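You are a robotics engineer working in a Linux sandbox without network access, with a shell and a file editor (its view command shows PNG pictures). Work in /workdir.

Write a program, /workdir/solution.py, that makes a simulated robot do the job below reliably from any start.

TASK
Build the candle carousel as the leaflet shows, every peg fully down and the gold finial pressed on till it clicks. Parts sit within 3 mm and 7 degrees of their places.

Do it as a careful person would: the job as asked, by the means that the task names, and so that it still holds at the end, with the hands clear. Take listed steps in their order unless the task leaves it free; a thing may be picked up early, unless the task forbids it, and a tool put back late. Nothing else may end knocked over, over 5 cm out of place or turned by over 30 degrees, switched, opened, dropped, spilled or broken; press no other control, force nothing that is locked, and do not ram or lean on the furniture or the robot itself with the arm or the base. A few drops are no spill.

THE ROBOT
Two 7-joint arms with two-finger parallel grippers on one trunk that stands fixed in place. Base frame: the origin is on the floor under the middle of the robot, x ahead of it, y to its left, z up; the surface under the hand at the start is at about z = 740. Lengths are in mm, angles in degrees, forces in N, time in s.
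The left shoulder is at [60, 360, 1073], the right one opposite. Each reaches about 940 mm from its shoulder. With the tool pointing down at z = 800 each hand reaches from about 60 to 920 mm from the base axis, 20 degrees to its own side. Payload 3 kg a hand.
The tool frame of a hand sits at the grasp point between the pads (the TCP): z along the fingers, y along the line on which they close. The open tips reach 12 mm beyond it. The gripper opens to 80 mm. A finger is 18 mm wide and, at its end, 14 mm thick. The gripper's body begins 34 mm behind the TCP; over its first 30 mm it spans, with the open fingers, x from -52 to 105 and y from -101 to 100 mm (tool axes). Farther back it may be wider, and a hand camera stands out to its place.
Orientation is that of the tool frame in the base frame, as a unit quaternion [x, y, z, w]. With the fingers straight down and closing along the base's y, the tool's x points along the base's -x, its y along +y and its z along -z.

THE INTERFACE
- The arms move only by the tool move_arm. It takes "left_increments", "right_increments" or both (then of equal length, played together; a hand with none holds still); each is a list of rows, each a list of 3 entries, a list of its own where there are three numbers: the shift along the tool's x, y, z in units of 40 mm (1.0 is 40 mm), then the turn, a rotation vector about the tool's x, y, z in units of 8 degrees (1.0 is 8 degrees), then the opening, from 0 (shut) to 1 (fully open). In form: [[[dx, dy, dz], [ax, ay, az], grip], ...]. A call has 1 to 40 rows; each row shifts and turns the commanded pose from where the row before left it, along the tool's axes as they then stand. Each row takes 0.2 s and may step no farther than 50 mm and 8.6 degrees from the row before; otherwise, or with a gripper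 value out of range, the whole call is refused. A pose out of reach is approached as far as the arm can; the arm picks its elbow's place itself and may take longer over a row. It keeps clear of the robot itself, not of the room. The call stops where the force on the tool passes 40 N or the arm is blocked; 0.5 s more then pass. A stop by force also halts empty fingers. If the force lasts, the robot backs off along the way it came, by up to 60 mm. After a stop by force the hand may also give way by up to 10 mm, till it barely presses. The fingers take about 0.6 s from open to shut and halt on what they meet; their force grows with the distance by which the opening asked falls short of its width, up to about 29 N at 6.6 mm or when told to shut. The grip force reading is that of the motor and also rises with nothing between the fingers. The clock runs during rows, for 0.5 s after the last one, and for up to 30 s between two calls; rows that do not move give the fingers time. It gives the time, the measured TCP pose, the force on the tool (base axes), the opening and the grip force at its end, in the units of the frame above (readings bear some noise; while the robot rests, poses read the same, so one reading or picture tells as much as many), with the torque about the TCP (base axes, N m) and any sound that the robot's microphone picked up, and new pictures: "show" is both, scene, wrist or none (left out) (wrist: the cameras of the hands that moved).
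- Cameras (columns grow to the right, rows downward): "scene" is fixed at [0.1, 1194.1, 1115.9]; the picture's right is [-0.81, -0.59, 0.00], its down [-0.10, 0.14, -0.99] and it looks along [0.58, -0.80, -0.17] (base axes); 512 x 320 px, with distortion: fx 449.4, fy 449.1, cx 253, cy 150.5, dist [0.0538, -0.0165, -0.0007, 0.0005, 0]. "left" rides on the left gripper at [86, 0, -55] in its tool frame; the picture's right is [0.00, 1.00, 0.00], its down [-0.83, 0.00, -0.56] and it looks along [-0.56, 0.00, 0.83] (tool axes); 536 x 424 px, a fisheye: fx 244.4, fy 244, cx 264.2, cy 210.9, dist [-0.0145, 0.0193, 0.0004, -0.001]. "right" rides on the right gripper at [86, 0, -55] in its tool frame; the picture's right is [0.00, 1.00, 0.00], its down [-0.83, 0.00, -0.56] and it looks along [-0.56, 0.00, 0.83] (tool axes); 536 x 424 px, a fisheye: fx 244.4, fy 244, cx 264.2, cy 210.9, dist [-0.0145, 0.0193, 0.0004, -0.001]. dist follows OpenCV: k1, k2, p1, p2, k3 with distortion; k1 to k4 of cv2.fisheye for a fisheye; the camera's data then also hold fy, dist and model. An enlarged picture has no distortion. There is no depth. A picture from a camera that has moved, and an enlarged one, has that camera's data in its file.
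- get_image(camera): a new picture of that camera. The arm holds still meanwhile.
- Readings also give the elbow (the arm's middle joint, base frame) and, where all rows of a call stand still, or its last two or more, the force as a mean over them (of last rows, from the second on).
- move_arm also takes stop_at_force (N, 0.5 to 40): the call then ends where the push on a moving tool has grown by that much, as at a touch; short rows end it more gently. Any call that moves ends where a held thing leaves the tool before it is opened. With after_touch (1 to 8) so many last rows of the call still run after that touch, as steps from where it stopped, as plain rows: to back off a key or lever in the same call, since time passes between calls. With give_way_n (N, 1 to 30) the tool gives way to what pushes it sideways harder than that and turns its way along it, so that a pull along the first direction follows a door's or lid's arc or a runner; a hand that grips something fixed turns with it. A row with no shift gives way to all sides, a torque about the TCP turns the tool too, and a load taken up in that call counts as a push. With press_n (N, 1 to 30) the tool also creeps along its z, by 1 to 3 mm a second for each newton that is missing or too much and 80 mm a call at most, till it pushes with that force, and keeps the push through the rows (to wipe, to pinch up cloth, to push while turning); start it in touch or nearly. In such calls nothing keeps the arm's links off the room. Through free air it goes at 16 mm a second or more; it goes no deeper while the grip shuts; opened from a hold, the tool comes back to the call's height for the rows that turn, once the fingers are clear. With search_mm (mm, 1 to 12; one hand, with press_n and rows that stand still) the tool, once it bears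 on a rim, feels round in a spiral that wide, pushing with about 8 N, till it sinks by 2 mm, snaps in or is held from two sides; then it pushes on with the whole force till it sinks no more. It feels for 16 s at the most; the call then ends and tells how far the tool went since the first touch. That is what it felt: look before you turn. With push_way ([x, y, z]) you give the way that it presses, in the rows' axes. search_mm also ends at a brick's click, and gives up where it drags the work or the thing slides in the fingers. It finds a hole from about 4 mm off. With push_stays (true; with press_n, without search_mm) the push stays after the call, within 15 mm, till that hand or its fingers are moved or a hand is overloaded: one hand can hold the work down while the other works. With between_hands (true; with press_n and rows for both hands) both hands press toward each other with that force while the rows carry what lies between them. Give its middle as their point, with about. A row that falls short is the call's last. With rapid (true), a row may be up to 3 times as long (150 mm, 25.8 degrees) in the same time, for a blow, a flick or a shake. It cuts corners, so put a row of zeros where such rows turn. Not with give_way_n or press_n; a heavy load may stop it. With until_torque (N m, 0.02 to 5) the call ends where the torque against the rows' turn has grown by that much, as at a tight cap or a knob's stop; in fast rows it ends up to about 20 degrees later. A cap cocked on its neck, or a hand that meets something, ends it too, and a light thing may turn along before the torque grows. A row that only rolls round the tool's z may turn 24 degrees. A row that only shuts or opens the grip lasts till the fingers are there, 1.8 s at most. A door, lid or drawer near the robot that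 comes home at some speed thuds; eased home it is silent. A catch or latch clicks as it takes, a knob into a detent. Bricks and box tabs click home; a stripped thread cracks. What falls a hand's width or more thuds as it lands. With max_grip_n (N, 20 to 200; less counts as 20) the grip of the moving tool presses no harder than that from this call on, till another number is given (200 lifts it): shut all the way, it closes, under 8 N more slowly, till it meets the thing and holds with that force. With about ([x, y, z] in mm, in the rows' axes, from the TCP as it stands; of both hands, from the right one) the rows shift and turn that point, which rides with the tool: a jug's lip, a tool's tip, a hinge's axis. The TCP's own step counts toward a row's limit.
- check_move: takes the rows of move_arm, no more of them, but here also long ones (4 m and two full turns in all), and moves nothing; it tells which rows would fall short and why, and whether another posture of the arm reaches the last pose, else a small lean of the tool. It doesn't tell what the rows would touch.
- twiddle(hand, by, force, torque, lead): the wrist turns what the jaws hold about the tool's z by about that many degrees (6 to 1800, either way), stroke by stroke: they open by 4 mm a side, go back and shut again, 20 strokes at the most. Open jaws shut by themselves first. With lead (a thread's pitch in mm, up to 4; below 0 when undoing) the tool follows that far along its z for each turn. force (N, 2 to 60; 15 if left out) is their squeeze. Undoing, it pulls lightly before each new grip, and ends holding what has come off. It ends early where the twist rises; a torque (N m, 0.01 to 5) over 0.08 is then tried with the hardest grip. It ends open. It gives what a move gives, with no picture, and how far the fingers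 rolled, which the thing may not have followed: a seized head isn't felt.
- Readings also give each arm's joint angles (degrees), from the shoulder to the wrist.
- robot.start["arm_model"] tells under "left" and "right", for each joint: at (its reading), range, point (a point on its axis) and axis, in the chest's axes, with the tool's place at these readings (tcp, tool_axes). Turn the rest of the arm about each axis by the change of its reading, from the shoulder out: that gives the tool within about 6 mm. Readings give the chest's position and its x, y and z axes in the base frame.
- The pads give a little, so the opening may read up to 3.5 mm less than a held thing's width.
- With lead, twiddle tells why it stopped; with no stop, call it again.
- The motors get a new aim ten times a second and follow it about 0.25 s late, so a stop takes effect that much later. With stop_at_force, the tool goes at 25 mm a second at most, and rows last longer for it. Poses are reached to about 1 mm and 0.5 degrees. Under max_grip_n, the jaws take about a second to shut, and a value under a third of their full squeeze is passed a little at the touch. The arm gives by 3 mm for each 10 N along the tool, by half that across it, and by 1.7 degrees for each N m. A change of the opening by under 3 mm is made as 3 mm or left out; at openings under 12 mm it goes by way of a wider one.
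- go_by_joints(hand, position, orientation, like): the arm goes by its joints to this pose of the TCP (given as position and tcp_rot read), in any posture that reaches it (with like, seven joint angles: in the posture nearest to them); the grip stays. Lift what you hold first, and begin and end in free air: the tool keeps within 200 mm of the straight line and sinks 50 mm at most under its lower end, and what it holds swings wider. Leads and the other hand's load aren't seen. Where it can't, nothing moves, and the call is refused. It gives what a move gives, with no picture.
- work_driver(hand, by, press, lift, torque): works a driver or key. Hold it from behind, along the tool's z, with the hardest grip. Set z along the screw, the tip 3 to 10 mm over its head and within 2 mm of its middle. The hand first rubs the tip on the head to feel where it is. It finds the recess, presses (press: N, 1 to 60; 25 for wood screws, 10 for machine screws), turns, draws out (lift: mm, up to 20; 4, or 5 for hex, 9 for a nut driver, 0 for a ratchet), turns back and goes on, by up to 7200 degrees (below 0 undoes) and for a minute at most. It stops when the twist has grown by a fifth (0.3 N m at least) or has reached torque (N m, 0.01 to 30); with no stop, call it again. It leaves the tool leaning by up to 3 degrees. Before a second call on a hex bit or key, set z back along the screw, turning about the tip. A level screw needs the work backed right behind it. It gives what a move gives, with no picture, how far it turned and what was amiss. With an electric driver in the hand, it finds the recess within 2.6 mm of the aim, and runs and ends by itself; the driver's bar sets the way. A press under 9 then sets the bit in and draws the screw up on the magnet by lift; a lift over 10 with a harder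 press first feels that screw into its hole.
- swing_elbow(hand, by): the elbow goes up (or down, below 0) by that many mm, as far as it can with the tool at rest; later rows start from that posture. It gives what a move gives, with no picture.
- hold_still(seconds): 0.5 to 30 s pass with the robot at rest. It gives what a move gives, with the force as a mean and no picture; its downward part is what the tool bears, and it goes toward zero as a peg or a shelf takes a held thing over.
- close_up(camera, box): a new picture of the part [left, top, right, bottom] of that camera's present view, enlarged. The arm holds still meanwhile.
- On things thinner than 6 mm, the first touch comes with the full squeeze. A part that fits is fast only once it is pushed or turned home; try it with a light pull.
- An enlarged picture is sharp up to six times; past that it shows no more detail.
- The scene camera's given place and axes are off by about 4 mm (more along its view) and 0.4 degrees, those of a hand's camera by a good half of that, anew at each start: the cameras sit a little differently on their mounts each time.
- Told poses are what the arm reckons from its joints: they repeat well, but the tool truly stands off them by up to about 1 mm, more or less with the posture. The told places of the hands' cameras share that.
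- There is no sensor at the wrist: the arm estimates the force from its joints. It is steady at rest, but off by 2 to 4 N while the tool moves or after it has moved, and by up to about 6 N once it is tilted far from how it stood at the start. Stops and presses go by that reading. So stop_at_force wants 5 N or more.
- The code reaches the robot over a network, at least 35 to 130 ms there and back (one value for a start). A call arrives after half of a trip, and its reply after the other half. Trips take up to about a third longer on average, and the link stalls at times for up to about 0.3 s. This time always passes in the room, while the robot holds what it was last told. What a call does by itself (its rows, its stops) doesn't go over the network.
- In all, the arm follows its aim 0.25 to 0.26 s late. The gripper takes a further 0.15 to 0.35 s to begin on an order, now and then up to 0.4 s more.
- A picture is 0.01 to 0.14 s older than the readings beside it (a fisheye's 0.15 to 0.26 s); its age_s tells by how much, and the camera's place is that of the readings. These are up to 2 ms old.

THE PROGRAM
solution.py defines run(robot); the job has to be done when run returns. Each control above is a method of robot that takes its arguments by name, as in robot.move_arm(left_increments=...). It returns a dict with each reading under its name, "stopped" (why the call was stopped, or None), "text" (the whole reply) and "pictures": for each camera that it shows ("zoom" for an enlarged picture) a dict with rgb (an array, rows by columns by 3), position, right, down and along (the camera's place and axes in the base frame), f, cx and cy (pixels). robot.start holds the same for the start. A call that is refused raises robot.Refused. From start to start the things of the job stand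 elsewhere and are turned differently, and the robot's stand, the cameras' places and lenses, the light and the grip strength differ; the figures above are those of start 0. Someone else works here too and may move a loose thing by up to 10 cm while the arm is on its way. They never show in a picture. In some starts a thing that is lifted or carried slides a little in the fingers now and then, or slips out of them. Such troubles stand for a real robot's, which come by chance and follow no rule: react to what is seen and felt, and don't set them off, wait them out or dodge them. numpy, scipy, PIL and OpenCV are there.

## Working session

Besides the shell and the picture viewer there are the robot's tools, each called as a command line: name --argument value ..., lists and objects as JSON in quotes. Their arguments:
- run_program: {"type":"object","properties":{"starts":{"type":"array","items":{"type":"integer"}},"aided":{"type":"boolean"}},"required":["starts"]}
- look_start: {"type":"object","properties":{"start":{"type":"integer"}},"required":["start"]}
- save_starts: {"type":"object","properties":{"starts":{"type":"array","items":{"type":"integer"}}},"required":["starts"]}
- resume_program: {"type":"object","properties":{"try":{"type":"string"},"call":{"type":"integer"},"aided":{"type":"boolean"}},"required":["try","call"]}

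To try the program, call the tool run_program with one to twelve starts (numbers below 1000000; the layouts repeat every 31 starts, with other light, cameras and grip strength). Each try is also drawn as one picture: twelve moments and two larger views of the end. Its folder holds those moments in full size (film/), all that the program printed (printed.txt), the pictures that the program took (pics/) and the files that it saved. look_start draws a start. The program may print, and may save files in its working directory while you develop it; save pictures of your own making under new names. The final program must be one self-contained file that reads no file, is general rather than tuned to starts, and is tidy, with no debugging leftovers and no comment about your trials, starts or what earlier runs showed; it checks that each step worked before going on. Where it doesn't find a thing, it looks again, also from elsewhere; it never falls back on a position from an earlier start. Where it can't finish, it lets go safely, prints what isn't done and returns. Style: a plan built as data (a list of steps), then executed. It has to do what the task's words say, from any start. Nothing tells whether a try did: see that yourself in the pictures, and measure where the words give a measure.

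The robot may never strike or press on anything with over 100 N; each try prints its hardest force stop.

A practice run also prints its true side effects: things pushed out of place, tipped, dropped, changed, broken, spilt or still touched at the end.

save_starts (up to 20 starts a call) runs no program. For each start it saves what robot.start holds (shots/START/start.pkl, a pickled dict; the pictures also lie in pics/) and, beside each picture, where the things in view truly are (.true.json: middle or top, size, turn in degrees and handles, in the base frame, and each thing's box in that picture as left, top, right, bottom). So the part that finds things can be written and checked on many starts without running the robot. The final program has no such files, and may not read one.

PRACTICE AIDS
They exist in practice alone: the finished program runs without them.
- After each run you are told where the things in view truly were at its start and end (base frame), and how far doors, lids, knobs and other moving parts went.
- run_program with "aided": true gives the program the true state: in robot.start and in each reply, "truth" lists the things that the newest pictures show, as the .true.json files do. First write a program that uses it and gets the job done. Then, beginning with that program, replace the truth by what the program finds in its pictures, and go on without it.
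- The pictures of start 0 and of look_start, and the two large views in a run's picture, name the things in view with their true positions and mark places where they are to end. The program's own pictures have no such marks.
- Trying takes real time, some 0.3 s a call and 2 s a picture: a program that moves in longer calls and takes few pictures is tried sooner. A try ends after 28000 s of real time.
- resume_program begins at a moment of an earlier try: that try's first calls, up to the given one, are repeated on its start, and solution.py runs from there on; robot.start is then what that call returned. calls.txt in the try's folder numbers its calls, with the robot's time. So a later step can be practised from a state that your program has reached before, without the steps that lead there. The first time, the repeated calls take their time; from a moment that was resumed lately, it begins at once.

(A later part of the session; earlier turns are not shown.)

```bash
cd /workdir; cat src/l_build.py
```

```text
# ---------------------------------------------------------------- building

def plinth_move(scene, arms):
    """The slide that takes the plinth to where both arms reach all round it, clear of everything else."""
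    (plinth,) = scene.all(PLINTH)
    free = cv2.distanceTransform(np.uint8(Room(scene.but(plinth)).maps[1] < TABLE + 1), cv2.DIST_L2, 5)
    on_table = cv2.distanceTransform(scene.table, cv2.DIST_L2, 5)
    moves = np.mgrid[-170:41:5, -150:151:5, 0:1].reshape(3, -1).T
    track = plinth.T[:3, 3] + moves[:, None] * np.linspace(0, 1, 12)[:, None]
    ends = track[:, -1]
    beyond = np.max([norm((ends - arm.shoulder)[:, :2], axis=1) for arm in arms], 0) - 720
    cost = np.maximum(beyond, 0) + 0.1 * norm(moves, axis=1) + 0.3 * np.maximum(125 - free[cells(ends)], 0)
    for thing in scene.all(HUB, FINIAL, VANE):
        cost += 0.3 * np.maximum(150 + 35 * (not thing.racked) - cKDTree(thing.points[:, :2]).query(ends[:, :2])[0], 0)
    cost[(free[cells(track)].min(1) < min(102, free[cells(plinth.T[:3, 3])])) | (on_table[cells(ends)] < 97)] = np.inf
    cost[norm(moves, axis=1) == 0] -= 12
    return pose(at=moves[cost.argmin()] * np.isfinite(cost.min()))


def is_in(step, T, seat):
    """Whether a part at T is in the seat, if not yet fully down."""
    off, fold = (T - seat)[:3, 3], step.kind.fold
    twist = abs(wrap(heading(T) - heading(seat), 360 / fold)) if fold and norm(step.seats[0, :2, 3]) else 0
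    return norm(off[:2]) < 4 and -4 < off[2] < min(step.depth, 12) - 3 and angle(T[:3, 2], UP) < 14 and twist < 12


# Where to try for a hole: along the camera's line of sight, which is the least sure, and across it.
PECKS = np.array([(0, 0), (-1.3, 0), (1.3, 0), (-2.6, 0), (2.6, 0), (0, 1.2), (0, -1.2), (-3.9, 0), (3.9, 0)])


class Workshop(Surveyor):
    """The two arms as they take the parts and set them in."""

    def __init__(self, robot):
        super().__init__(robot)
        self.wanted = SAME    # the seat that the part in the hand is meant for
        self.places = {}      # where each tray stood before it was slid

    # Sliding and turning

    def shove(self, thing, move, handle):
        """Slides or turns a thing where it stands, by a handle, and leaves it level."""
        scene, grips, ways = self.scene, grips_of(handle.kind), []
        tools = (handle.T @ likenesses(handle.kind))[None] @ grips['tool'][:, None]
        before, after, around = Room(scene.but(handle)), Room(scene.but(*scene.carried_by(thing))), Room(scene.but())
        for arm in self.arms:
            cost = after.cost(arm, move @ tools, grips, before.cost(arm, tools, grips, grips['cost'][:, None], around))
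            best = np.unravel_index(cost.argmin(), cost.shape)
            ways.append((cost[best], arm, grips[best[0]], tools[best]))
        cost, arm, grip, tool = min(ways, key=lambda way: way[0])
        if not np.isfinite(cost):
            raise Trouble(f'there is no way to take hold of the {handle.kind.name}')
        arm.opening, arm.trying, start = grip['opening'] + 2, tool, thing.T
        if (seen := scene.locate_base(thing, self.look(arm, raised(tool, 45), round_of(tool[:3, 3], 65)))) is None:
            self.scan(thing.middle, self.troubles)
            raise Trouble(f'the {thing.kind.name} is not where it was')
        tool, goal = seen @ inv(start) @ tool, thing.T @ inv(start) @ move @ start
        if not self.close_on(arm, tool, grip['width'], 3):
            raise Trouble(f'the fingers missed the {handle.kind.name}')
        start = arm.aim
        arm.go(*[goal @ inv(seen) @ start] * 3, pace=8)
        change = arm.aim @ inv(start) @ seen @ inv(thing.T)
        for other in scene.carried_by(thing):
            other.T = change @ other.T
        arm.fingers(grip['opening'] + 2)
        arm.go(arm.aim @ shift(z=-APPROACH), *[raised(arm.aim @ shift(z=-APPROACH), 25)] * 4, pace=12)
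        T = scene.locate_base(thing, [arm.zoom(round_of((change @ tool)[:3, 3], 65))])
        if T is None or np.greater(apart(thing.T, goal), (10, 2.5 if thing.kind in PARTS else 10)).any():
            raise Trouble(f'the {thing.kind.name} did not follow the hand')

    def draw_near(self):
        """Slides the plinth by a cup to a good place."""
        (plinth,), move = self.scene.all(PLINTH), plinth_move(self.scene, self.arms)
        if norm(move[:3, 3]) > 10:
            self.shove(plinth, move, plinth)

    def slide_back(self):
        """Slides the trays back to where they stood."""
        for tray, T in self.places.items():
            if apart(tray.T, T)[0] > 33:
                self.shove(tray, T @ inv(tray.T), tray)

    def look_over(self, base):
        """Two pictures of the whole carousel from above, and the pose of a base on it, as it leans."""
        arm = self.arms[self.troubles % 2]
        points = np.vstack([t.points[::20] for t in self.scene.carried_by(base.root)])
        arm.opening = 80
        views = self.look(arm, arm.station(base.root.T[:3, 3] + 130 * UP, 210), points)
        if self.scene.locate_base(base.root, views) is None or (T := self.scene.locate_base(base, views)) is None:
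            self.scan(base.middle, self.troubles)
            raise Trouble(f'the {base.kind.name} is not where it was')
        return views, T

    def true_up(self, kind):
        """Turns a base that spins freely to the heading that the leaflet shows, and levels it."""
        (base,) = self.scene.all(kind)
        lean = angle(self.look_over(base)[1][:3, 2], UP)
        off = wrap(heading(seats_of(self.scene, step_of(base))[0]) - heading(base.T), 360 / kind.fold)
        LOG.append((kind.name, off, SAME, f'heading lean {lean:.1f}'))  #DEV
        if abs(off) > 2 or lean > 1.2:
            self.shove(base, spin(off * UP, base.T[:3, 3]), (self.scene.all(FINIAL, state='built') or [base])[0])

    # Taking

    def fetch(self, step, things, aside=False):
        """Takes up one of the things after a close look, or slides their tray to that end; tells if there was a way."""
        scene, grasp, seen = self.scene, None, []
        for _ in range(8):
            planner, (tray,) = Planner(scene, self.arms, step), scene.all(RIGHT_TRAY)
            last, grasp = grasp, planner.choose(things, grasp, aside)
            if grasp is None:
                if (move := planner.tray_move(tray, things)) is not None:
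                    self.places.setdefault(tray, tray.T)
                    self.shove(tray, move, tray)
                    return True
                thing = next((t for t in things if seen.count(t) < 2), None)
                if thing is None:
                    break
                arm = self.arms[int(thing.middle[1] < 0)]
                arm.opening, hover = 80, arm.station(thing.middle, 190)
            else:
                arm, thing, self.wanted = grasp.arm, grasp.thing, grasp.seat
                same = last and last.thing is thing and last.arm is arm and apart(last.tool, grasp.tool)[1] < 35
                if same or seen.count(thing) > 1:
                    self.take(grasp)
                    return True
                arm.opening, hover = grasp.grip['opening'] + 10, raised(grasp.tool @ shift(z=-APPROACH), 25)
                arm.trying = grasp.tool
            seen.append(thing)
            if not scene.review(thing, self.look(arm, hover, round_of(thing.points[::20], 10))):
                thing.state = 'lost'
                scene.ghosts.append(thing)
                raise Trouble(f'a {step.kind.name} is not where it was')
            for seat in free_seats(scene, step):
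                if is_in(step, thing.T, seat):
                    self.finish(arm, step, thing, seat)
                    return True
        return False

    def close_on(self, arm, tool, width, leeway):
        """Brings the fingers in along their line and shuts them; tells whether they hold something that wide."""
        near, opening = tool @ shift(z=-APPROACH), arm.opening
        over = raised(near, max(arm.aim[2, 3] - near[2, 3], 0))
        self.travel(arm, over)
        arm.go(near, near, pace=24)
        any(arm.go(tool, tool, pace=3, stop_at_force=8) for _ in range(2))
        if apart(arm.told(), tool)[0] < 2.5:
            arm.fingers(0)
            if max(width - 3, 0.7) < arm.width() < width + leeway:
                return True
            arm.fingers(opening)
        arm.go(near, over, pace=12)
        return False

    def take(self, grasp):
        arm, thing, hold = grasp.arm, grasp.thing, grasp.grip.copy()
        arm.opening, arm.trying = hold['opening'], grasp.tool
        if not self.close_on(arm, grasp.tool, hold['width'], hold['opening'] - hold['width'] - 5):
            raise Trouble(f'the fingers missed a {thing.kind.name}')
        miss = shift(*(inv(grasp.tool) @ arm.told())[:3, 3] * (1, 0, 1))
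        hold['tool'], hold['held'] = hold['tool'] @ miss, hold['held'] @ miss
        arm.load, arm.hold, arm.heard, thing.state = thing, hold, '', 'held'
        arm.go(raised(arm.aim, 16), pace=6)
        arm.go(*[raised(arm.aim, 30)] * 2, pace=24)
        self.check_grip(arm, arm.view_load(), doubt=thing.kind is VANE and not thing.racked)

    def check_grip(self, arm, view, solids=NOTHING, doubt=False):
        """Sees how the part sits in the fingers, and tells if it shows well; a grip that is amiss is no longer firm."""
        hold, shape = arm.hold, arm.load.kind.shape
        solids, view = place_planes(inv(view.tool), solids), view.within(view.tool)
        slack, wide = (0.2, 0.1, 0.3, 2, 2, 2), (1.5, 0.1, 3, 2, 8, 2) if hold['firm'] else (3, 0.5, 3, 10, 10, 10)

        def near(guess):
            return locate(shape, inv(guess), [view], solids, slack, wide, guess[:3, 3])
        guesses = [hold['held']] + [hold['tool']] * bool(apart(hold['held'], hold['tool'])[1] > 4)
        score, T = max(map(near, guesses), key=lambda pair: pair[0])
        if doubt and (over := near(inv(T @ OVER)))[0] > score + 0.03:
            score, T = over
        if score < 0.42:
            slid = hold['held'] @ product(shift([-5, 0, 5]), shift(z=[-10, -5, 0, 5]), turn('y', np.arange(-60, 61, 10)))
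            again = near(max(slid, key=lambda guess: rate(shape, inv(guess)[None], [view], 2, solids)[0]))
            score, T = again if again[0] > score + 0.06 else (score, T)
        LOG.append((arm.load.kind.name, score, hold['held'] @ T, f'grip w{arm.width()}'))  #DEV
        if score > 0.2:
            hold['tool'] = hold['held'] = inv(T)
        hold['firm'] &= score > 0.2 and abs(arm.width() + 0.5 - hold['width']) < 2.2
        arm.load.T = arm.told() @ inv(hold['held'])
        return score > 0.3

    # Changing the grip

    def lay_down(self, arm, T):
        """Lets go of the part on the table."""
        if T is None:
            T = Planner(self.scene, self.arms, step_of(arm.load)).laying(arm, anyhow=True)
        if T is None:
            raise Trouble(f'there is no room to lay down a {arm.load.kind.name}')
        tool = arm.trying = T @ arm.hold['held']
        self.travel(arm, raised(tool, 15))
        arm.lower(tool[2, 3], 8, 4)
        thing, arm.load = arm.load, None
        thing.state, thing.T, thing.layings = 'loose', T, thing.layings + 1
        arm.failures.append(tool)
        arm.fingers(min(arm.hold['opening'] + 4, 80))
        arm.go(arm.aim @ shift(z=-APPROACH), pace=8)

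    def hand_over(self, giver, meeting, grip):
        """Passes the part to the other hand."""
        taker, thing = self.other(giver), giver.load
        giver.trying, taker.opening = meeting, grip['opening']
        self.travel(giver, meeting)
        self.check_grip(giver, giver.view_load())
        tool = taker.trying = thing.T @ grip['held']
        self.fly(taker, taker.drawn_in(tool @ shift(z=-130)))
        try:
            taker.go(*[tool @ shift(z=-35)] * 3, pace=24)
            view = taker.zoom(round_of(thing.points[::20], 5))
            fingers = place_planes(giver.told(), hand_shape(round(giver.width())).solids)
            score, T = locate(thing.kind.shape, thing.T, [view], fingers, (1, 1, 1, 1.5, 1.5, 1.5), (2, 2, 2, 2, 2, 2))
            LOG.append((thing.kind.name, score, pose(at=carry(T, grip['held'][:3, 3]) - tool[:3, 3]) @ pose((T @ inv(thing.T))[:3, :3]), 'meeting'))  #DEV
            tool = (T if score > 0.25 else thing.T) @ grip['held']
            taker.go(*[tool @ shift(z=-APPROACH)] * 2)
            if any(taker.go(tool, tool, pace=3, stop_at_force=8) for _ in range(2)):
                taker.fingers(0)
            if abs(taker.width() - grip['width']) > 3:
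                taker.fingers(grip['opening'])
                raise Trouble(f'the {taker.side} hand did not get hold of the {thing.kind.name}')
            giver.load, taker.load, taker.hold, taker.heard = None, thing, grip.copy(), ''
            giver.fingers(giver.hold['opening'])
        finally:
            leaver = giver if taker.load else taker
            leaver.go(leaver.aim @ shift(z=-30), pace=10)
            leaver.go(leaver.drawn_in(leaver.aim @ shift(z=-100)))
        self.check_grip(taker, taker.view_load())

    # Setting in

    def sight(self, arm, step, own, views, touching=False):
        """Where pictures of the part over its base show a seat (own is that seat in the base's axes)."""
        scene, (base,), held = self.scene, self.scene.all(step.base), arm.hold['held'].copy()
        self.check_grip(arm, views[-1])
        if not arm.hold['firm'] or np.greater(apart(held, arm.hold['held']), (6, 8)).any():
            raise Trouble(f'the {step.kind.name} has shifted in the fingers')
        for view in views:
            view.hand = np.concatenate([view.hand, place_planes(view.tool @ inv(arm.hold['held']), step.kind.shape.solids)])
        if (T := scene.locate_base(base, views)) is None:
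            self.scan(base.middle, self.troubles)
            raise Trouble(f'the {base.kind.name} is not where it was')
        mouth = carry(T @ own, step.mouth)
        gap, ray = (carry(arm.load.T, step.tip) - mouth)[2], unit(mouth - views[-1].eye)
        if touching and abs(gap) < 6:
            mouth += ray * gap * ray[2] / (ray[2] ** 2 + 0.09)
        seat = pose(at=mouth - step.mouth) @ turn('z', heading(T @ own))
        if touching: LOG.append((step.kind.name, gap, pose(at=mouth - carry(arm.load.T, step.tip)) @ pose(at=(0, 0, 0)), f'touch ray {unit(ray).round(2)}'))  #DEV
        tool = seat @ arm.hold['held']
        if np.greater(apart(tool, arm.trying), (4, 4)).any():
            if np.isinf(Room(scene.but(), True).cost(arm, tool[None, None], arm.hold[None], 0)).any():
                raise Trouble(f'there is no room for the hand over the {base.kind.name}')
        return seat

    def feel_in(self, arm, step, own):
        """Lowers the part gently into its seat; each time that it meets a rim, it looks how far it is off."""
        scene, (base,), kind = self.scene, self.scene.all(step.base), step.kind
        above, around = raised(base.T @ own, step.depth + step.gap), round_of(carry(base.T @ own, step.mouth), 28)
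        views = self.look(arm, above @ arm.hold['held'], np.vstack([around, carry(above, kind.points)]))
        seat, height, tried = self.sight(arm, step, own, views), step.depth + 8, [np.zeros(3)]
        for _ in PECKS:
            tool = seat @ arm.hold['held']
            way = unit(across((seat - tool @ MOUNT)[:3, 3], UP))
            starts = pose(at=PECKS @ [way, np.cross(UP, way)] + height * UP) @ tool
            start = starts[norm((starts[:, None, :3, 3] - tried)[..., :2], axis=2).min(1).clip(0, 0.6).argmax()]
            top = max(start[2, 3], arm.aim[2, 3])
            arm.go(*[raised(T, top - T[2, 3]) for T in (arm.aim, start, start)], start, start, pace=12)
            height = arm.lower(tool[2, 3] - 2, 5) - tool[2, 3]
            tried.append(arm.told()[:3, 3])
            LOG.append((kind.name, height, pose(at=(arm.told() - start)[:3, 3] * (1, 1, 0)), f'down {((start - tool)[:3, 3] @ way):.1f} {((start - tool)[:3, 3] @ np.cross(UP, way)):.1f} ' + arm.heard))  #DEV
            if height < (5 if kind is VANE else min(step.depth, 12) - 4.5):
                if kind is VANE and self.check_grip(arm, arm.view_load(), solids_of(scene.but(), seat[:3, 3])):
                    if angle(arm.load.T[:3, 2], UP) > 9:
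                        raise Trouble(f'the {kind.name} has tipped in the fingers')
                return
            view = arm.zoom(np.vstack([around, carry(raised(seat, height), kind.points)]))
            seat = self.sight(arm, step, own, [view], touching=True)
            height = (arm.load.T - seat)[2, 3] + 5
        arm.load.misses += 1
        arm.hold['firm'] = arm.load.misses % 2
        raise Trouble(f'the {kind.name} did not go in')

    def look_at_seat(self, arm, thing, seat):
        """Sees how a part stands in its seat."""
        shape, solids = thing.kind.shape, solids_of(self.scene.but(thing), seat[:3, 3])
        views = [arm.zoom(round_of(thing.points[::20], 6))]
        score, thing.T = locate(shape, thing.T, views, solids, (0.7, 0.7, 2, 3, 3, 3), (1, 1, 4, 4, 4, 4), np.zeros(3))
        LOG.append((thing.kind.name, score, pose(at=(thing.T - seat)[:3, 3]) @ pose((thing.T @ inv(seat))[:3, :3]), 'seated'))  #DEV
        if score < 0.2 or not is_in(step_of(thing), thing.T, seat):
            raise Trouble(f'the {thing.kind.name} does not show in its seat')

    def press(self, arm, step, thing):
        """Presses a part home with the end of a finger."""
        knob = carry(thing.T, step.knob)
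        tools = pose(at=knob) @ product(tipped(0, -10, -20), round_about(24), DOWN, shift(0, 7, -12))
        cost = Room(self.scene.but(), True).cost(arm, raised(tools, 5)[None], np.zeros(1, GRIP), 0)[0]
        cost += apart(tools, arm.aim)[1] / 90 + angle(tools[:, :3, 2], -UP) / 5
        if not np.isfinite(cost.min()):
            raise Trouble(f'there is no room to press on the {step.kind.name}')
        tool = arm.trying = tools[cost.argmin()]
        arm.opening = 0
        self.travel(arm, raised(tool, 15))
        arm.go(*[raised(tool, 6)] * 2)
        force = 26 if step.clicks else 10
        height = arm.lower(tool[2, 3] - step.depth - force / 2, force) - tool[2, 3]
        LOG.append((step.kind.name, height, SAME, 'pressed ' + arm.heard))  #DEV
        arm.go(*[raised(tool, 25)] * 3, pace=12)

    def finish(self, arm, step, thing, seat):
        """Presses a part that is in its seat, till it has clicked or shows fully down."""
        for presses in range(3):
            high, lean = (thing.T - seat)[2, 3], angle(thing.T[:3, 2], UP)
            play = 3 * step.sag + presses
            if 'snap' in arm.heard if step.clicks else high < 2.2 + 0.4 * play and lean < 5 + play:
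                thing.state, thing.T, (thing.base,) = 'built', seat @ turn('y', step.sag), self.scene.all(step.base)
                return
            if presses < 2:
                self.press(arm, step, thing)
                if not step.clicks:
                    self.look_at_seat(arm, thing, seat)
        raise Trouble(f'the {step.kind.name} does not go fully down')

    def set_in(self, arm, step, seat):
        """Sets the part that is held into a seat, lets go and checks that it stays there."""
        thing, (base,), arm.trying = arm.load, self.scene.all(step.base), seat @ arm.hold['held']
        own = inv(base.T) @ seat
        try:
            self.feel_in(arm, step, own)
        except Trouble:
            arm.go(raised(arm.aim, 20), pace=5)
            raise
        seat = base.T @ own
        arm.load, thing.state, thing.T = None, 'loose', seat @ turn('y', step.sag)
        arm.fingers(min(arm.width() + 10, 80))
        arm.go(*[raised(arm.aim, 35)] * 4, pace=12)
        self.look_at_seat(arm, thing, seat)
        self.finish(arm, step, thing, seat)

    # The steps

    def advance(self, step):
        """Does the next thing that a step needs."""
        scene, arm = self.scene, self.holder()
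        if arm is None:
            if scene.all(step.kind, state='lost') or not scene.all(step.kind, state='loose'):
                self.look_for(step.kind)
            if not (things := scene.all(step.kind, state='loose')):
                self.troubles += 3    # a search of the whole table is not worth many more tries
                raise Trouble(f'a {step.kind.name} was not found')
            things = [t for t in things if norm((t.middle - scene.all(PLINTH)[0].middle)[:2]) < 100] or things
            if not self.fetch(step, things) and not any(self.fetch(step_of(t), [t], True) for t in scene.beside(things)):
                raise Trouble(f'there is no way to take a {step.kind.name}')
            return None
        if arm.load.kind is not step.kind:
            return self.put_away()
        planner = Planner(scene, self.arms, step)
        if (seat := planner.seat_for(arm, self.wanted)) is not None:
            return self.set_in(arm, step, seat)
        if not arm.load.layings % 2 and (T := planner.laying(arm, final=True)) is not None:
            return self.lay_down(arm, T)
        if way := planner.handover(arm):
            return self.hand_over(arm, *way)
        return self.lay_down(arm, planner.laying(arm))

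    def attempt(self, action, *arguments):
        """Does something; if it goes wrong, says so and has the arms avoid that pose. Tells whether it went well."""
        for arm in self.arms:
            arm.trying = None
        try:
            action(self, *arguments)
        except Trouble as trouble:
            print(f'{trouble}.')
            LOG.append((str(trouble), 0, SAME, 'TROUBLE'))  #DEV
            self.troubles += 1
            for arm in self.arms:
                arm.failures += [arm.trying] * (arm.trying is not None)
            return False
        return True

    def missing(self, step):
        return step.kind.count - len(self.scene.all(step.kind, state='built'))

    def build(self, step):
        """Works at a step of the leaflet till it is done or has gone wrong too often."""
        limit = self.troubles + 8 + step.kind.count
        for _ in range(12 + 8 * step.kind.count):
            if self.missing(step) and self.troubles < limit:
                self.attempt(Workshop.advance, step)
        if self.missing(step):
            raise Trouble(f'{self.missing(step)} x {step.kind.name} could not be set in')

    def inspect(self):
        """Looks the carousel over; a part that does not show in its seat is looked at closely and set in anew."""
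        scene, (hub,) = self.scene, self.scene.all(HUB)
        views, leaning = self.look_over(hub)
        for thing in scene.all(CANDLE, FINIAL, VANE, state='built'):
            solids, slack = solids_of(scene.but(thing), thing.middle), (1, 1, 1, 2, 2, 2)
            seat = leaning @ inv(hub.T) @ thing.T if thing.base is hub else thing.T
            score, T = locate(thing.kind.shape, seat, views, solids, slack, slack, np.zeros(3))
            shown = views[-1].visible(thing.points[::9], solids).mean()
            LOG.append((thing.kind.name, score, inv(seat) @ T, f'inspect {shown:.2f}'))  #DEV
            if shown > 0.6 and (score < 0.17 or (thing.kind is VANE and not is_in(step_of(thing), T, seat))):
                thing.state, thing.base = 'loose', None
        for step in STEPS:
            self.build(step)

    def put_away(self):
        """Lays down what a hand still holds."""
        if arm := self.holder():
            self.lay_down(arm, Planner(self.scene, self.arms, step_of(arm.load)).laying(arm))

    def withdraw(self):
        for arm in self.arms:
            self.park(arm)


# ---------------------------------------------------------------- the plan

@dataclass
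class Task:
    words: str
    action: object
    arguments: tuple = ()
    tries: int = 3
    basic: bool = False      # what follows builds on it
    tidying: bool = False    # it is done even if the building has had to stop


def make_plan():
    plan = [Task('find the parts', Workshop.survey, tries=1, basic=True),
            Task('bring the plinth within reach', Workshop.draw_near)]
    for step in STEPS:
        plan.append(Task(f'set in {step.kind.count} x {step.kind.name}', Workshop.build, (step,), tries=1, basic=True))
        if step.base is TURNTABLE:
            plan.append(Task('turn the snowmen toward the candles', Workshop.true_up, (TURNTABLE,)))
    return plan + [Task('look the carousel over', Workshop.inspect),
                   Task('turn the vanes as the leaflet shows', Workshop.true_up, (HUB,)),
                   Task('lay down what is still held', Workshop.put_away, tidying=True),
                   Task('slide the trays back', Workshop.slide_back, tidying=True),
                   Task('take the hands away', Workshop.withdraw, tidying=True)]


def run(robot):
    work, undone = Workshop(robot), []
    for task in make_plan():
        skipped = any(earlier.basic for earlier in undone) and not task.tidying
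        if skipped or not any(work.attempt(task.action, *task.arguments) for _ in range(task.tries)):
            undone.append(task)
    print('Not done: ' + '; '.join(task.words for task in undone) + '.' if undone else 'The carousel is built.')
```

```bash
cd /workdir; cat dev/dbg.py dev/build.sh dev/lg.sh dev/state.py dev/show.py dev/ed.py; ls runs | tail -20
```

```text
# ---- dev hooks
import pickle, traceback, base64, zlib, time
np.set_printoptions(precision=2, suppress=True, linewidth=200)
RESUME = None
ABORT, LONGEST_RUN = 7, 3000
#RESUME#
KN = {k.name: k for k in FITTINGS + PARTS}
class Spy:
    def __init__(s, robot): s.r, s.n, s.start, s.Refused = robot, 0, robot.start, robot.Refused
    def __getattr__(s, name):
        def call(**kw):
            try: out = getattr(s.r, name)(**kw)
            except s.Refused as e:
                log(f'  REFUSED {name} {e}'); s.n += 1; raise
            s.n += 1
            if 'truth' in out: s.truth = out['truth']
            if name in ('move_arm', 'hold_still', 'go_by_joints'):
                side = kw.get('hand', 'left' if 'left_increments' in kw else 'right'); opts = {k: v for k, v in kw.items() if 'incr' not in k and k != 'push_way' and name != 'go_by_joints'}
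                snd = [f'{k}={out[k]}' for k in out if 'sound' in k or 'heard' in k]
                log(f"  #{s.n} t{out['t']} {side[0]} n{len(kw.get(side + '_increments', []))} {np.array(out[side + '_position'])} F{np.array(out[side + '_ft_force'])} w{out[side + '_width']} {'q' + str(np.round(out[side + '_joint angles']).astype(int)) if len(kw.get(side + '_increments', [])) not in range(1, 14) else ''} {opts or ''} {(out['stopped'] or '')[:60]} {' '.join(snd)}" + (' JOINTS' if name == 'go_by_joints' else ''), 1 if snd or name == 'go_by_joints' else 2)
                if snd or out['stopped']: log('     ' + out['text'].replace('\n', ' | ')[:900], 3)
            return out
        return call
def log(text, level=1):
    open('log.txt', 'a').write(f'{level} {text}\n')
class Log(list):
    def append(s, x):
        n, score, T, tag = x
        if isinstance(tag, str) or tag: log(f'    {tag if isinstance(tag, str) else "found"} {n} {score:.2f} {T[:3, 3].round(1)} {rotation_of(T).round(1)}')
LOG = Log()
def state_of(w):
    th = w.scene.things; ix = lambda t: None if t is None else th.index(t)
    return dict(table=np.packbits(w.scene.table), things=[(t.kind.name, t.T, t.state, ix(t.base)) for t in th], wanted=w.wanted,
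                arms=[(a.mount, a.opening, ix(a.load), None if a.hold is None else {k: np.array(a.hold[k]) for k in GRIP.names}) for a in w.arms])
def hold_of(g):
    if g is None or not isinstance(g, dict): return None
    h = np.zeros(1, GRIP)[0]
    for k in g: h[k] = g[k]
    return h
def restore(w, d):
    w.scene.table = np.unpackbits(d['table']).reshape(CELLS); th = w.scene.things = [Thing(KN[n], T, st) for n, T, st, b in d['things']]
    w.wanted = d.get('wanted', SAME)
    for t, r in zip(th, d['things']): t.base = None if r[3] is None else th[r[3]]
    for a, (m, o, l, g) in zip(w.arms, d['arms']): a.mount, a.opening, a.load, a.hold = m, o, None if l is None else th[l], hold_of(g)
def hook(spy):
    def checkpoint(name):
        real = getattr(Workshop, name)
        def f(self, *a, **k):
            spy.w = self
            if name != 'survey': pickle.dump(state_of(self), open(f'cp{spy.n}.pkl', 'wb'))
            extra = ''
            if name == 'take': g = a[0]; extra = f"{g.arm.side} {g.thing.kind.name} at {g.thing.middle.round()} tilt {angle(g.tool[:3, 2], -UP):.0f} twist {apart(g.grip['tool'], g.grip['held'])[1]:.0f} w{g.grip['width']} firm {g.grip['firm']} {g.grip['held'][:3, 3]}"
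            if name == 'set_in': extra = f"{a[2][:3, 3].round()} tilt {angle((a[2] @ a[0].hold['held'])[:3, 2], -UP):.0f} blind {blindness(a[1], a[0].hold):.1f}"
            if name == 'lay_down' and a[1] is not None: extra = f"{a[1][:3, 3].round()} z {a[1][:3, 2]}"
            log(f'CP {spy.n} {name} {[x.kind.name for x in a if hasattr(x, "kind")] or ""} {extra} real {time.time() - T0:.0f}')
            if name == 'survey' and RESUME: return restore(self, RESUME[1])
            if name == 'draw_near' and RESUME and (self.scene.all(*PARTS, state='built') or self.holder()): return
            if name == 'true_up' and RESUME and a[0] is TURNTABLE and (self.scene.all(PILLAR, state='built') or self.holder()): return
            if self.troubles >= ABORT or time.time() - T0 > LONGEST_RUN or max([t.layings for t in self.scene.things] + [0]) > 3: raise RuntimeError('dev abort')
            return real(self, *a, **k)
        setattr(Workshop, name, f)
    for name in ('survey', 'fetch', 'take', 'draw_near', 'set_in', 'press', 'unwind', 'hand_over', 'lay_down', 'look_for', 'scan', 'inspect', 'shove', 'true_up', 'put_away'):
        if hasattr(Workshop, name): checkpoint(name)
    for name in ('zoom', 'sheet'):
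        def wrap_(real):
            def f(self, *a):
                v = real(self, *a)
                pic = dict(v.picture, rgb=np.uint8(np.clip(v.picture['rgb'], 0, 255)))
                if not (v.tool is not None and getattr(self, 'tiling', 0)):
                    pickle.dump((pic, v.T, v.hand, v.tool, self.side, state_of(spy.w)), open(f'v{spy.n}{"s" if v.tool is None else ""}.pkl', 'wb'))
                    log(f'  #{spy.n} picture', 2)
                return v
            def g(self, *a):
                self.tiling = 1
                try: return f(self, *a)
                finally: self.tiling = 0
            return f if name == 'zoom' else g
        setattr(Arm, name, wrap_(getattr(Arm, name)))
T0 = time.time()
real_run = run
def run(robot):
    global RESUME
    spy = Spy(robot)
    if RESUME:
        RESUME = pickle.loads(zlib.decompress(base64.b64decode(RESUME))); spy.n = RESUME[0]; spy.start = {**spy.hold_still(seconds=0.5), **RESUME[2]}
    pickle.dump(spy.start, open('start.pkl', 'wb'))
    hook(spy)
    try:
        if 'experiment' in globals():
            w = Workshop(spy); w.survey(); experiment(w, spy)
        else:
            real_run(spy)
    except Exception:
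        log(traceback.format_exc()); print(traceback.format_exc()[-600:])
    pickle.dump(state_of(spy.w), open('end.pkl', 'wb')); print('built', len(spy.w.scene.all(*PARTS, state='built')), 'real', round(time.time() - T0))
#!/bin/bash
# usage: build.sh [extra files]  -> solution.py ; FINAL=1 strips the #DEV lines
cd /workdir
if [ -n "$FINAL" ]; then cat src/[a-y]_*.py | grep -v '#DEV$' > solution.py; else cat src/[a-y]_*.py "$@" > solution.py; fi
python3 -c "import ast;ast.parse(open('solution.py').read())" && wc -l solution.py
#!/bin/bash
# usage: lg.sh run from_pattern  -> level 1 log from the first line matching
grep '^1' /workdir/runs/$1/log.txt | grep -v -e found -e sweep | cut -c3-170 | sed -e 's/ \[0. 0. 0.\]//g' -e 's/^    / /' | sed -n "/${2:-CP}/,/${3:-NEVERMATCH}/p"
# scene_of(run, call) -> scene, arms from a checkpoint; why(scene, arms, thing) explains missing grasps
exec(open("/workdir/dev/t_plan.py").read().split("\nif __name__")[0])
def scene_of(run,call):
    d=pickle.load(open(f'/workdir/runs/{run}/{"end" if call=="end" else f"cp{call}"}.pkl','rb'))
    class R: start=pickle.load(open(f'/workdir/runs/{run}/start.pkl','rb'))
    arms=[Arm(R,k) for k in ('left','right')]
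    sc=Scene(); sc.table=np.unpackbits(d['table']).reshape(CELLS); th=sc.things=[Thing(KN[n],T,st) for n,T,st,b in d['things']]
    for t,r in zip(th,d['things']): t.base=None if r[3] is None else th[r[3]]
    for a,(m,o,l,g) in zip(arms,d['arms']):
        a.mount,a.opening,a.load=m,o,None if l is None else th[l]
        if g is not None:
            a.hold=np.zeros(1,GRIP)[0]
            for k in g: a.hold[k]=g[k]
    return sc,arms
def why(sc,arms,t,top=2):
    room,around=Room(sc.but(t)),Room(sc.but())
    print(t.kind.name,t.middle,'low',t.points[:,2].min().round(1),'z',t.T[:3,2],'x',t.T[:3,0])
    for rough in (False,True):
        g=grips_of(t.kind,rough)
        if not len(g): continue
        if t.kind is VANE and t.T[2,2]>.99: g=g[are_square(g)]
        tools=product(levelled(t.kind,t.T),likenesses(t.kind))[None]@g['tool'][:,None]
        gi=np.repeat(np.arange(len(g)),tools.shape[1]); tools=tools.reshape(-1,4,4); ok=angle(tools[:,:3,2],-UP)<70
        tools,gi=tools[ok],gi[ok]; M=[]; Wp=[]
        for i,T in zip(gi,tools):
            c,o=hand_points(int(g['width'][i])),hand_points(int(g['opening'][i])); worst=[]
            def m(r,P,pts):
                W=carry(P,pts); body=pts[:,2]<-33
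                v=(W[:,2]-r.maps[(r.levels(pts,1+2*body),)+cells(W)]-np.where(body,4,.7)); worst.append((v.min(),pts[v.argmin()].round(),W[v.argmin()].round())); return v
            mo=m(room,T,o); f=o[:,2]>-33
            M.append([m(room,T,c[c[:,2]>-33]).min(),mo[f].min(),mo[~f].min(),m(around,T@shift(z=-APPROACH),o).min()]); Wp.append(min(worst,key=lambda w:w[0])[1:])
        M=np.array(M); A=np.array([room.arm_cost(a,tools) for a in arms]).min(0)
        print(' rough' if rough else ' fine',len(M),'closed,open,body,approach,arm',(M>0).sum(0),np.isfinite(A).sum(),'fingers&body',(M[:,:3]>0).all(1).sum(),'all',((M>0).all(1)&np.isfinite(A)).sum())
        for k in np.argsort(-M.min(1)+99*~np.isfinite(A))[:top]: print('    ',M[k],A[k].round(1),g['tool'][gi[k]][:3,3],tools[k][:3,2],g['width'][gi[k]],*Wp[k])
def plot(sc,path='/workdir/view/a.png',marks=()):
    h=relief(sc.but()); im=cv2.applyColorMap(np.uint8(np.clip((h-740)**.5*16,0,255)),cv2.COLORMAP_TURBO); im[sc.table==0]//=2
    for p in marks: cv2.circle(im,tuple(int(v) for v in cells(np.array(p))[::-1]),4,(255,255,255),-1)
    cv2.imwrite(path,im[100:800,250:1550][::-1,::-1])
# usage: show.py run_dir cols scale plain|model n1 n2 ...   -> view/a.png
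exec(open('/workdir/dev/data.py').read())
KN={k.name:k for k in FITTINGS+PARTS}
def load_view(run,n):
    pic,T,hand,tool,side,st=pickle.load(open(f'/workdir/runs/{run}/v{n}.pkl','rb'))
    v=View(pic,T,hand,tool); v.side=side; v.st=st
    v.things=[Thing(KN[n],T,s) for n,T,s,b in st['things']]
    for m,o,l,g in st['arms']:
        if l is not None and tool is not None and (m is st['arms'][side=='right'][0]): v.things[l].T=tool@inv(g['held'])
    return v
def draw3(v,things,scale=1.):
    im=cv2.resize(bgr(v),None,fx=scale,fy=scale,interpolation=cv2.INTER_AREA if scale<1 else cv2.INTER_CUBIC)
    for t in things:
        rows=edges_in(v,t.kind.shape,t.T,solids_of([o for o in things if o is not t],t.middle))
        for q in ((v.project(rows[:,:3])+.5)*scale-.5).round().astype(int): im[q[1],q[0]]=(0,255,0) if t.kind is not TURNTABLE else (255,0,255)
    return im
if __name__=='__main__':
    run,cols,scale,mode=sys.argv[1:5]; ims=[]
    for n in sys.argv[5:]:
        v=load_view(run,n); ims.append(draw3(v,v.things if mode=='model' else [],float(scale)))
    grid(ims,int(cols),labels=sys.argv[5:])
def sub(path, old, new, count=1):
    s=open('/workdir/'+path).read()
    assert old in s, (path, old)
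    open('/workdir/'+path,'w').write(s.replace(old,new,count))
def between(path, a, b, new):
    s=open('/workdir/'+path).read(); i=s.index(a); j=s.index(b,i) if b else len(s)
    open('/workdir/'+path,'w').write(s[:i]+new+s[j:])
A,B,C,D,E,F,G,H,I,J,K,L=['src/'+n+'.py' for n in 'a_geometry b_shapes c_parts d_vision e_hand f_arm g_kinds h_scene i_grips j_plan k_work l_build'.split()]
020_start25
020_start28
020_start3
021_start25
021_start3
022_start16
022_start25
022_start3
023_start0
023_start28
023_start3
024_start33
024_start42
024_start54
025_start32
025_start35
025_start37
025_start41
025_start52
025_start64
```

```bash
cd /workdir; cat dev/data.py; ls shots | tr '\n' ' '; ls runs/025_start32 | head -40 | tr '\n' ' '; ls runs/025_start32/pics | head -30 | tr '\n' ' '; ls runs | tr '\n' ' '
```

```text
exec(open('/workdir/dev/lib.py').read())
STARTS=[2,6,10,11,13,18,19,21,23,27,28,29]
def arm_of(s,side):
    class R: start=pickle.load(open(f'/workdir/shots/{s}/start.pkl','rb'))
    return Arm(R,side)
def scan_of(s): return pickle.load(open(f'/workdir/runs/011_start{s}/scan.pkl','rb'))
def seen(a,pic,w):
    a.reading=dict(a.reading); a.reading[a.side+'_width']=w; return a.seen(pic)
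def truth_of(s):
    out={}
    for c in ('scene','left','right'):
        for t in json.load(open(f'/workdir/shots/{s}/pics/000_{c}.true.json'))['things']: out[t['name'],tuple(t['centre'])]=t
    return list(out.values())
def sheets_of(s,mounts=None,pitch=.6):
    d=scan_of(s); out={}; A={k:arm_of(s,k) for k in ('left','right')}
    for k,a in A.items():
        if mounts: a.mount=mounts[s,k]
        out['over',k]=mosaic(seen(a,*d[k,'over']),[],np.array([700,a.sign*150,748.]),450,1.5)
    for n in ('left','right','plinth'):
        c,raw,tiles,w,k=d[n]; a=A[k]
        out[n]=mosaic(seen(a,raw,w),[seen(a,t,w) for t in tiles],c,250 if n!='plinth' else 150,pitch)
    return out
def bgr(v,g=.8): return (255*np.clip(v.rgb[...,::-1]/255,0,1)**g).astype(np.uint8)
SH={n:globals()[n+'_shape']() for n in 'plinth turntable snowman pillar candle canopy hub finial vane left_tray right_tray leaflet'.split()}
def true_poses(s):
    tr=truth_of(s); out=[]
    g=lambda n:[t for t in tr if t['name'].endswith(n)]
    t=g('plinth')[0]; out.append(('plinth',shift(*t['centre'][:2],740)@turn('z',t['yaw']+90)))
    t=g('canopy')[0]; R=turn('z',t['yaw']+90); C=shift(*t['centre'][:2],756)@R@shift(-17); out.append(('canopy',C))
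    out.append(('left_tray',C@shift(-5,52,-16)))
    for t in g('pillar'): out.append(('pillar',shift(*t['centre'])@shift(z=-52)))
    for n,h in (('snowman',30),('turntable',70),('hub',16.5)):
        for t in g(n):
            if t['tilt']==0: out.append((n,shift(*t['centre'])@turn('z',t['yaw']+(90 if n=='turntable' else 0))@shift(z=-h)))
    V=[shift(*t['centre'])@turn('z',t['yaw'])@turn('y',3)@shift(-50,0,-2) for t in g('vane') if t['tilt']<5]
    out+=[('vane',T) for T in V]
    return out
def draw2(v,things,scale=1.):
    im=cv2.resize(bgr(v),None,fx=scale,fy=scale,interpolation=cv2.INTER_AREA if scale<1 else cv2.INTER_CUBIC)
    for t in things:
        rows=edges_in(v,t.kind.shape,t.T,solids_of([o for o in things if o is not t],t.middle))
        for q in ((v.project(rows[:,:3])+.5)*scale-.5).round().astype(int): im[q[1],q[0]]=(0,255,0) if t.kind is not TURNTABLE else (255,0,255)
    return im
STARTS=[0,1,2,4,6,10,11,18,21,23,27,29]
def views_of(s):
    d=pickle.load(open(f'/workdir/runs/012_start{s}/scan.pkl','rb'))
    return [View(*v) for v in d['over']],[View(*v) for v in d['sheets']]
0 1 10 11 12 13 14 15 16 17 18 19 2 20 21 22 23 24 25 26 27 28 29 3 30 4 5 6 7 8 9 calls.txt cp109.pkl cp114.pkl cp121.pkl cp132.pkl cp139.pkl cp146.pkl cp157.pkl cp161.pkl cp168.pkl cp173.pkl cp181.pkl cp191.pkl cp196.pkl cp204.pkl cp214.pkl cp219.pkl cp226.pkl cp236.pkl cp243.pkl cp257.pkl cp285.pkl cp296.pkl cp313.pkl cp320.pkl cp351.pkl cp366.pkl cp380.pkl cp411.pkl cp420.pkl cp451.pkl cp460.pkl cp48.pkl cp61.pkl cp68.pkl cp75.pkl cp85.pkl cp91.pkl cp98.pkl end.pkl 000_left.json 000_left.png 000_right.json 000_right.png 000_scene.json 000_scene.png 003_zoom.json 003_zoom.png 005_left.json 005_left.png 009_zoom.json 009_zoom.png 011_right.json 011_right.png 018_right.json 018_right.png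 019_zoom.json 019_zoom.png 020_zoom.json 020_zoom.png 021_zoom.json 021_zoom.png 022_zoom.json 022_zoom.png 025_right.json 025_right.png 026_zoom.json 026_zoom.png 027_zoom.json 027_zoom.png 002_start1 004_start0 005_start0 006_start0 007_start0 007_start1 007_start2 007_start3 007_start4 007_start5 008_start0 008_start3 009_start3 010_start3 011_start10 011_start11 011_start13 011_start18 011_start19 011_start2 011_start21 011_start23 011_start27 011_start28 011_start29 011_start6 012_start0 012_start1 012_start10 012_start11 012_start18 012_start2 012_start21 012_start23 012_start27 012_start29 012_start4 012_start6 013_start0 013_start10 013_start18 014_start10 015_start10 016_start10 017_start10 018_start10 019_start10 019_start11 019_start3 020_start16 020_start25 020_start28 020_start3 021_start25 021_start3 022_start16 022_start25 022_start3 023_start0 023_start28 023_start3 024_start33 024_start42 024_start54 025_start32 025_start35 025_start37 025_start41 025_start52 025_start64 
```

```bash
cd /workdir; dev/lg.sh 025_start32 | head -60; grep '^1' runs/025_start32/log.txt | grep found | cut -c1-140 | head -50
```

```text
CP 0 survey   real 0
 calibrate pads 0.75 [ 3.1  0.1 -4. ] [-0.1  0.   0.1]
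 calibrate pads 0.67 [-0.8  0.1  1.6] [ 0.1  0.  -0. ]
 correct right tray 0.39 [ 738.9 -316.3  741.4] [ 0.5  0.5 -2.5]
 correct left tray 0.43 [753.  270.4 740.4] [ 0.3  0.3 -1.9]
 correct plinth 0.70 [681.9 -17.9 739.4] [-0.1  0.2 11.2]
CP 48 draw_near   real 255
CP 48 shove ['plinth', 'plinth']  real 255
 base plinth 0.67 [ 1.9  1.3 -1. ] [ 0.  -0.3 -0.1]
 base plinth 0.64 [ 0.9 -0.  -0.2] [ 0.  -0.1 -0. ]
CP 61 fetch ['turntable']  real 284
 review turntable 0.74 [839.9 330.  747.5] [-0.2 -0.3 -2. ]
CP 68 take  left turntable at [840. 330. 776.] tilt 15 twist 0 w6 firm True [ -0.13  -0.5  123.93] real 302
 grip w5.3 turntable 0.71 [ 0.2  0.2 -0.3] [-0.  -0.1  0.3]
CP 75 set_in ['turntable'] [645. -47. 746.] tilt 15 blind 4.1 real 315
 grip w5.3 turntable 0.65 [-0.2  0.1 -0. ] [-0.   0.1 -0.1]
 base plinth 0.55 [-1.5 -0.7  0.6] [0.  0.  0.6]
 down 0.0 0.0  turntable -0.48 [ 0.5 -0.4 -0. ]
 seated turntable 0.59 [ 0.1 -0.4 -0.6] [-0.   0.1 -0.1]
CP 85 fetch ['snowman']  real 346
 review snowman 0.76 [697.9 440.6 751.7] [-67.2  75.3  68.5]
CP 91 take  left snowman at [700. 473. 750.] tilt 48 twist 0 w19 firm True [-7.41  0.   43.41] real 364
 grip w18.4 snowman 0.61 [ 0.6 -0.1 -0. ] [-0.2 -0.7  0.1]
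CP 98 set_in ['snowman'] [653. -19. 762.] tilt 44 blind 0.0 real 376
 grip w18.4 snowman 0.42 [ 1.1 -0.   0.1] [ 0.2 -1.3 -0.8]
 base turntable 0.41 [ 0.7 -1.6  0.4] [-0.2  0.2 -0.4]
 down 0.0 0.0  snowman -0.37 [ 0.   0.5 -0. ]
 seated snowman 0.62 [-0.2  0.9  0.1] [-0.4  0.1  0. ]
CP 109 fetch ['snowman']  real 408
 review snowman 0.77 [885.5 435.6 739. ] [-0.1 -0.  -1.4]
CP 114 take  left snowman at [886. 436. 772.] tilt 30 twist 0 w19 firm True [-4.    0.   43.73] real 420
 grip w18.2 snowman 0.67 [-0.1 -0.7  0. ] [-0.8  0.1 -0.6]
CP 121 set_in ['snowman'] [615. -55. 762.] tilt 30 blind 0.0 real 433
 grip w18.2 snowman 0.40 [-0.2  0.1 -0.1] [0.1 0.4 0.1]
 base turntable 0.41 [0.8 1.7 0.4] [-0.4 -0.3  0.5]
 down 0.0 0.0  snowman -0.76 [ 0.2  0.3 -0. ]
 seated snowman 0.59 [ 0.2  0.3 -0.3] [-0.  -0.3 -0. ]
CP 132 fetch ['snowman']  real 469
 review snowman 0.71 [612.1 289.5 758.5] [-137.2    3.9  112.2]
CP 139 take  right snowman at [580. 292. 752.] tilt 27 twist 0 w19 firm True [ 7.93  0.   42.52] real 488
 grip w18.4 snowman 0.36 [-1.3  0.3  0.1] [ 0.3  1.3 -0.6]
CP 146 set_in ['snowman'] [665. -70. 763.] tilt 74 blind 5.3 real 501
 grip w18.4 snowman 0.44 [-0.   0.1 -0.1] [ 0.1 -0.1 -0.1]
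 base turntable 0.45 [-0.8  2.  -0.5] [ 0.7  0.5 -0.9]
 down 0.0 0.0  snowman 1.25 [ 0.1 -0.7 -0. ]
 seated snowman 0.54 [ 0.2 -0.5  0.6] [0.6 0.3 0. ]
CP 157 true_up   real 536
CP 157 unwind   real 536
  #159 t309.7 r n0 [ 619.8 -539.8 1140.1] F[ 0.6 -1.5 -0.2] w28.5 q[-18   5   0 102   0  73 -18]    JOINTS
CP 161 unwind   real 544
  #163 t318.3 l n0 [ 664.6   -7.3 1090.1] F[ 0.3 -0.2  0.8] w79.8 q[31 29  0 74  0 76 31]    JOINTS
 base plinth 0.58 [ 2.1 -1.5 -0.4] [ 0.2 -0.2  0.1]
 base turntable 0.57 [ 0.2 -0.  -0.8] [ 0.2 -0.3  0.1]
 heading lean 0.4 turntable 0.72
CP 168 fetch ['pillar']  real 560
 review pillar 0.85 [749.8 358.6 747.6] [-0.1 -0.  -1.2]
CP 173 take  left pillar at [750. 359. 800.] tilt 15 twist 0 w17 firm True [-0.52  0.   86.93] real 577
 grip w16.1 pillar 0.71 [ 0.5 -0.2  0.6] [-0.1 -0.3  0. ]
CP 181 set_in ['pillar'] [ 625. -111.  746.] tilt 15 blind 0.0 real 591
 grip w16.1 pillar 0.61 [ 0.1 -0.  -0. ] [-0.   0.   0.1]
1     found leaflet 0.36 [929.3  24.  738.8] [0.7 0.  0.1]
1     found left tray 0.38 [752.2 270.2 740. ] [-0.1  0.3 -2.1]
1     found right tray 0.29 [ 737.7 -316.7  740.8] [ 0.5  0.3 -2.5]
1     found plinth 0.45 [681.9 -18.7 739.1] [-0.  -0.1 11.3]
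1     found hub 0.72 [ 821.  -396.8  747.5] [ 0.1  1.1 33.4]
1     found candle 0.38 [ 933.  -118.6  756.3] [ 69.5  73.8 -67.2]
1     found candle 0.35 [ 915.1 -182.8  769.6] [-18.3  61.  -32.9]
1     found candle 0.34 [931.7 -59.1 745. ] [ 64.2  61.2 -75.3]
1     found vane 0.66 [ 767.9 -207.1  766. ] [  2.7   3.4 -91.9]
1     found vane 0.66 [ 669.4 -203.   766.6] [  2.5   3.3 -92.6]
1     found vane 0.64 [ 718.3 -205.   766.2] [  2.7   3.4 -92.1]
1     found vane 0.61 [ 817.6 -209.3  765.3] [  2.5   3.3 -92.3]
1     found vane 0.56 [ 867.8 -211.4  764.9] [  2.6   3.2 -92. ]
1     found vane 0.64 [ 596.1 -174.1  750.8] [ -17.7   33.  -105.4]
1     found turntable 0.65 [839.9 332.7 748.8] [ 0.2  0.1 -2.1]
1     found pillar 0.51 [750.3 360.6 749.6] [ 0.1  0.3 -0.5]
1     found pillar 0.37 [640.7 364.2 750.2] [ 0.2  0.4 -3.9]
1     found pillar 0.35 [695.3 362.4 750.1] [0.1 0.5 3.7]
1     found canopy 0.70 [756.4 218.9 755.8] [ 0.2  0.3 -2. ]
1     found snowman 0.56 [885.7 438.3 740.8] [ 0.4 -1.   5.5]
1     found snowman 0.51 [614.6 290.8 758.7] [ 139.4   -7.4 -113.6]
1     found snowman 0.50 [698.8 441.  753.4] [-72.8  69.3  61.1]
1     found finial 0.29 [714.4  54.  754.5] [ -9.6 -13.5   3. ]
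1     found candle 0.39 [929.5  66.9 750.9] [ 65.7  69.9 -78. ]
1     found candle 0.45 [ 931.6 -184.9  745.1] [-72.2  53.3  64.7]
1     found vane 0.28 [ 838.9 -336.9  757.4] [-32.9 -38.1  80.9]
```

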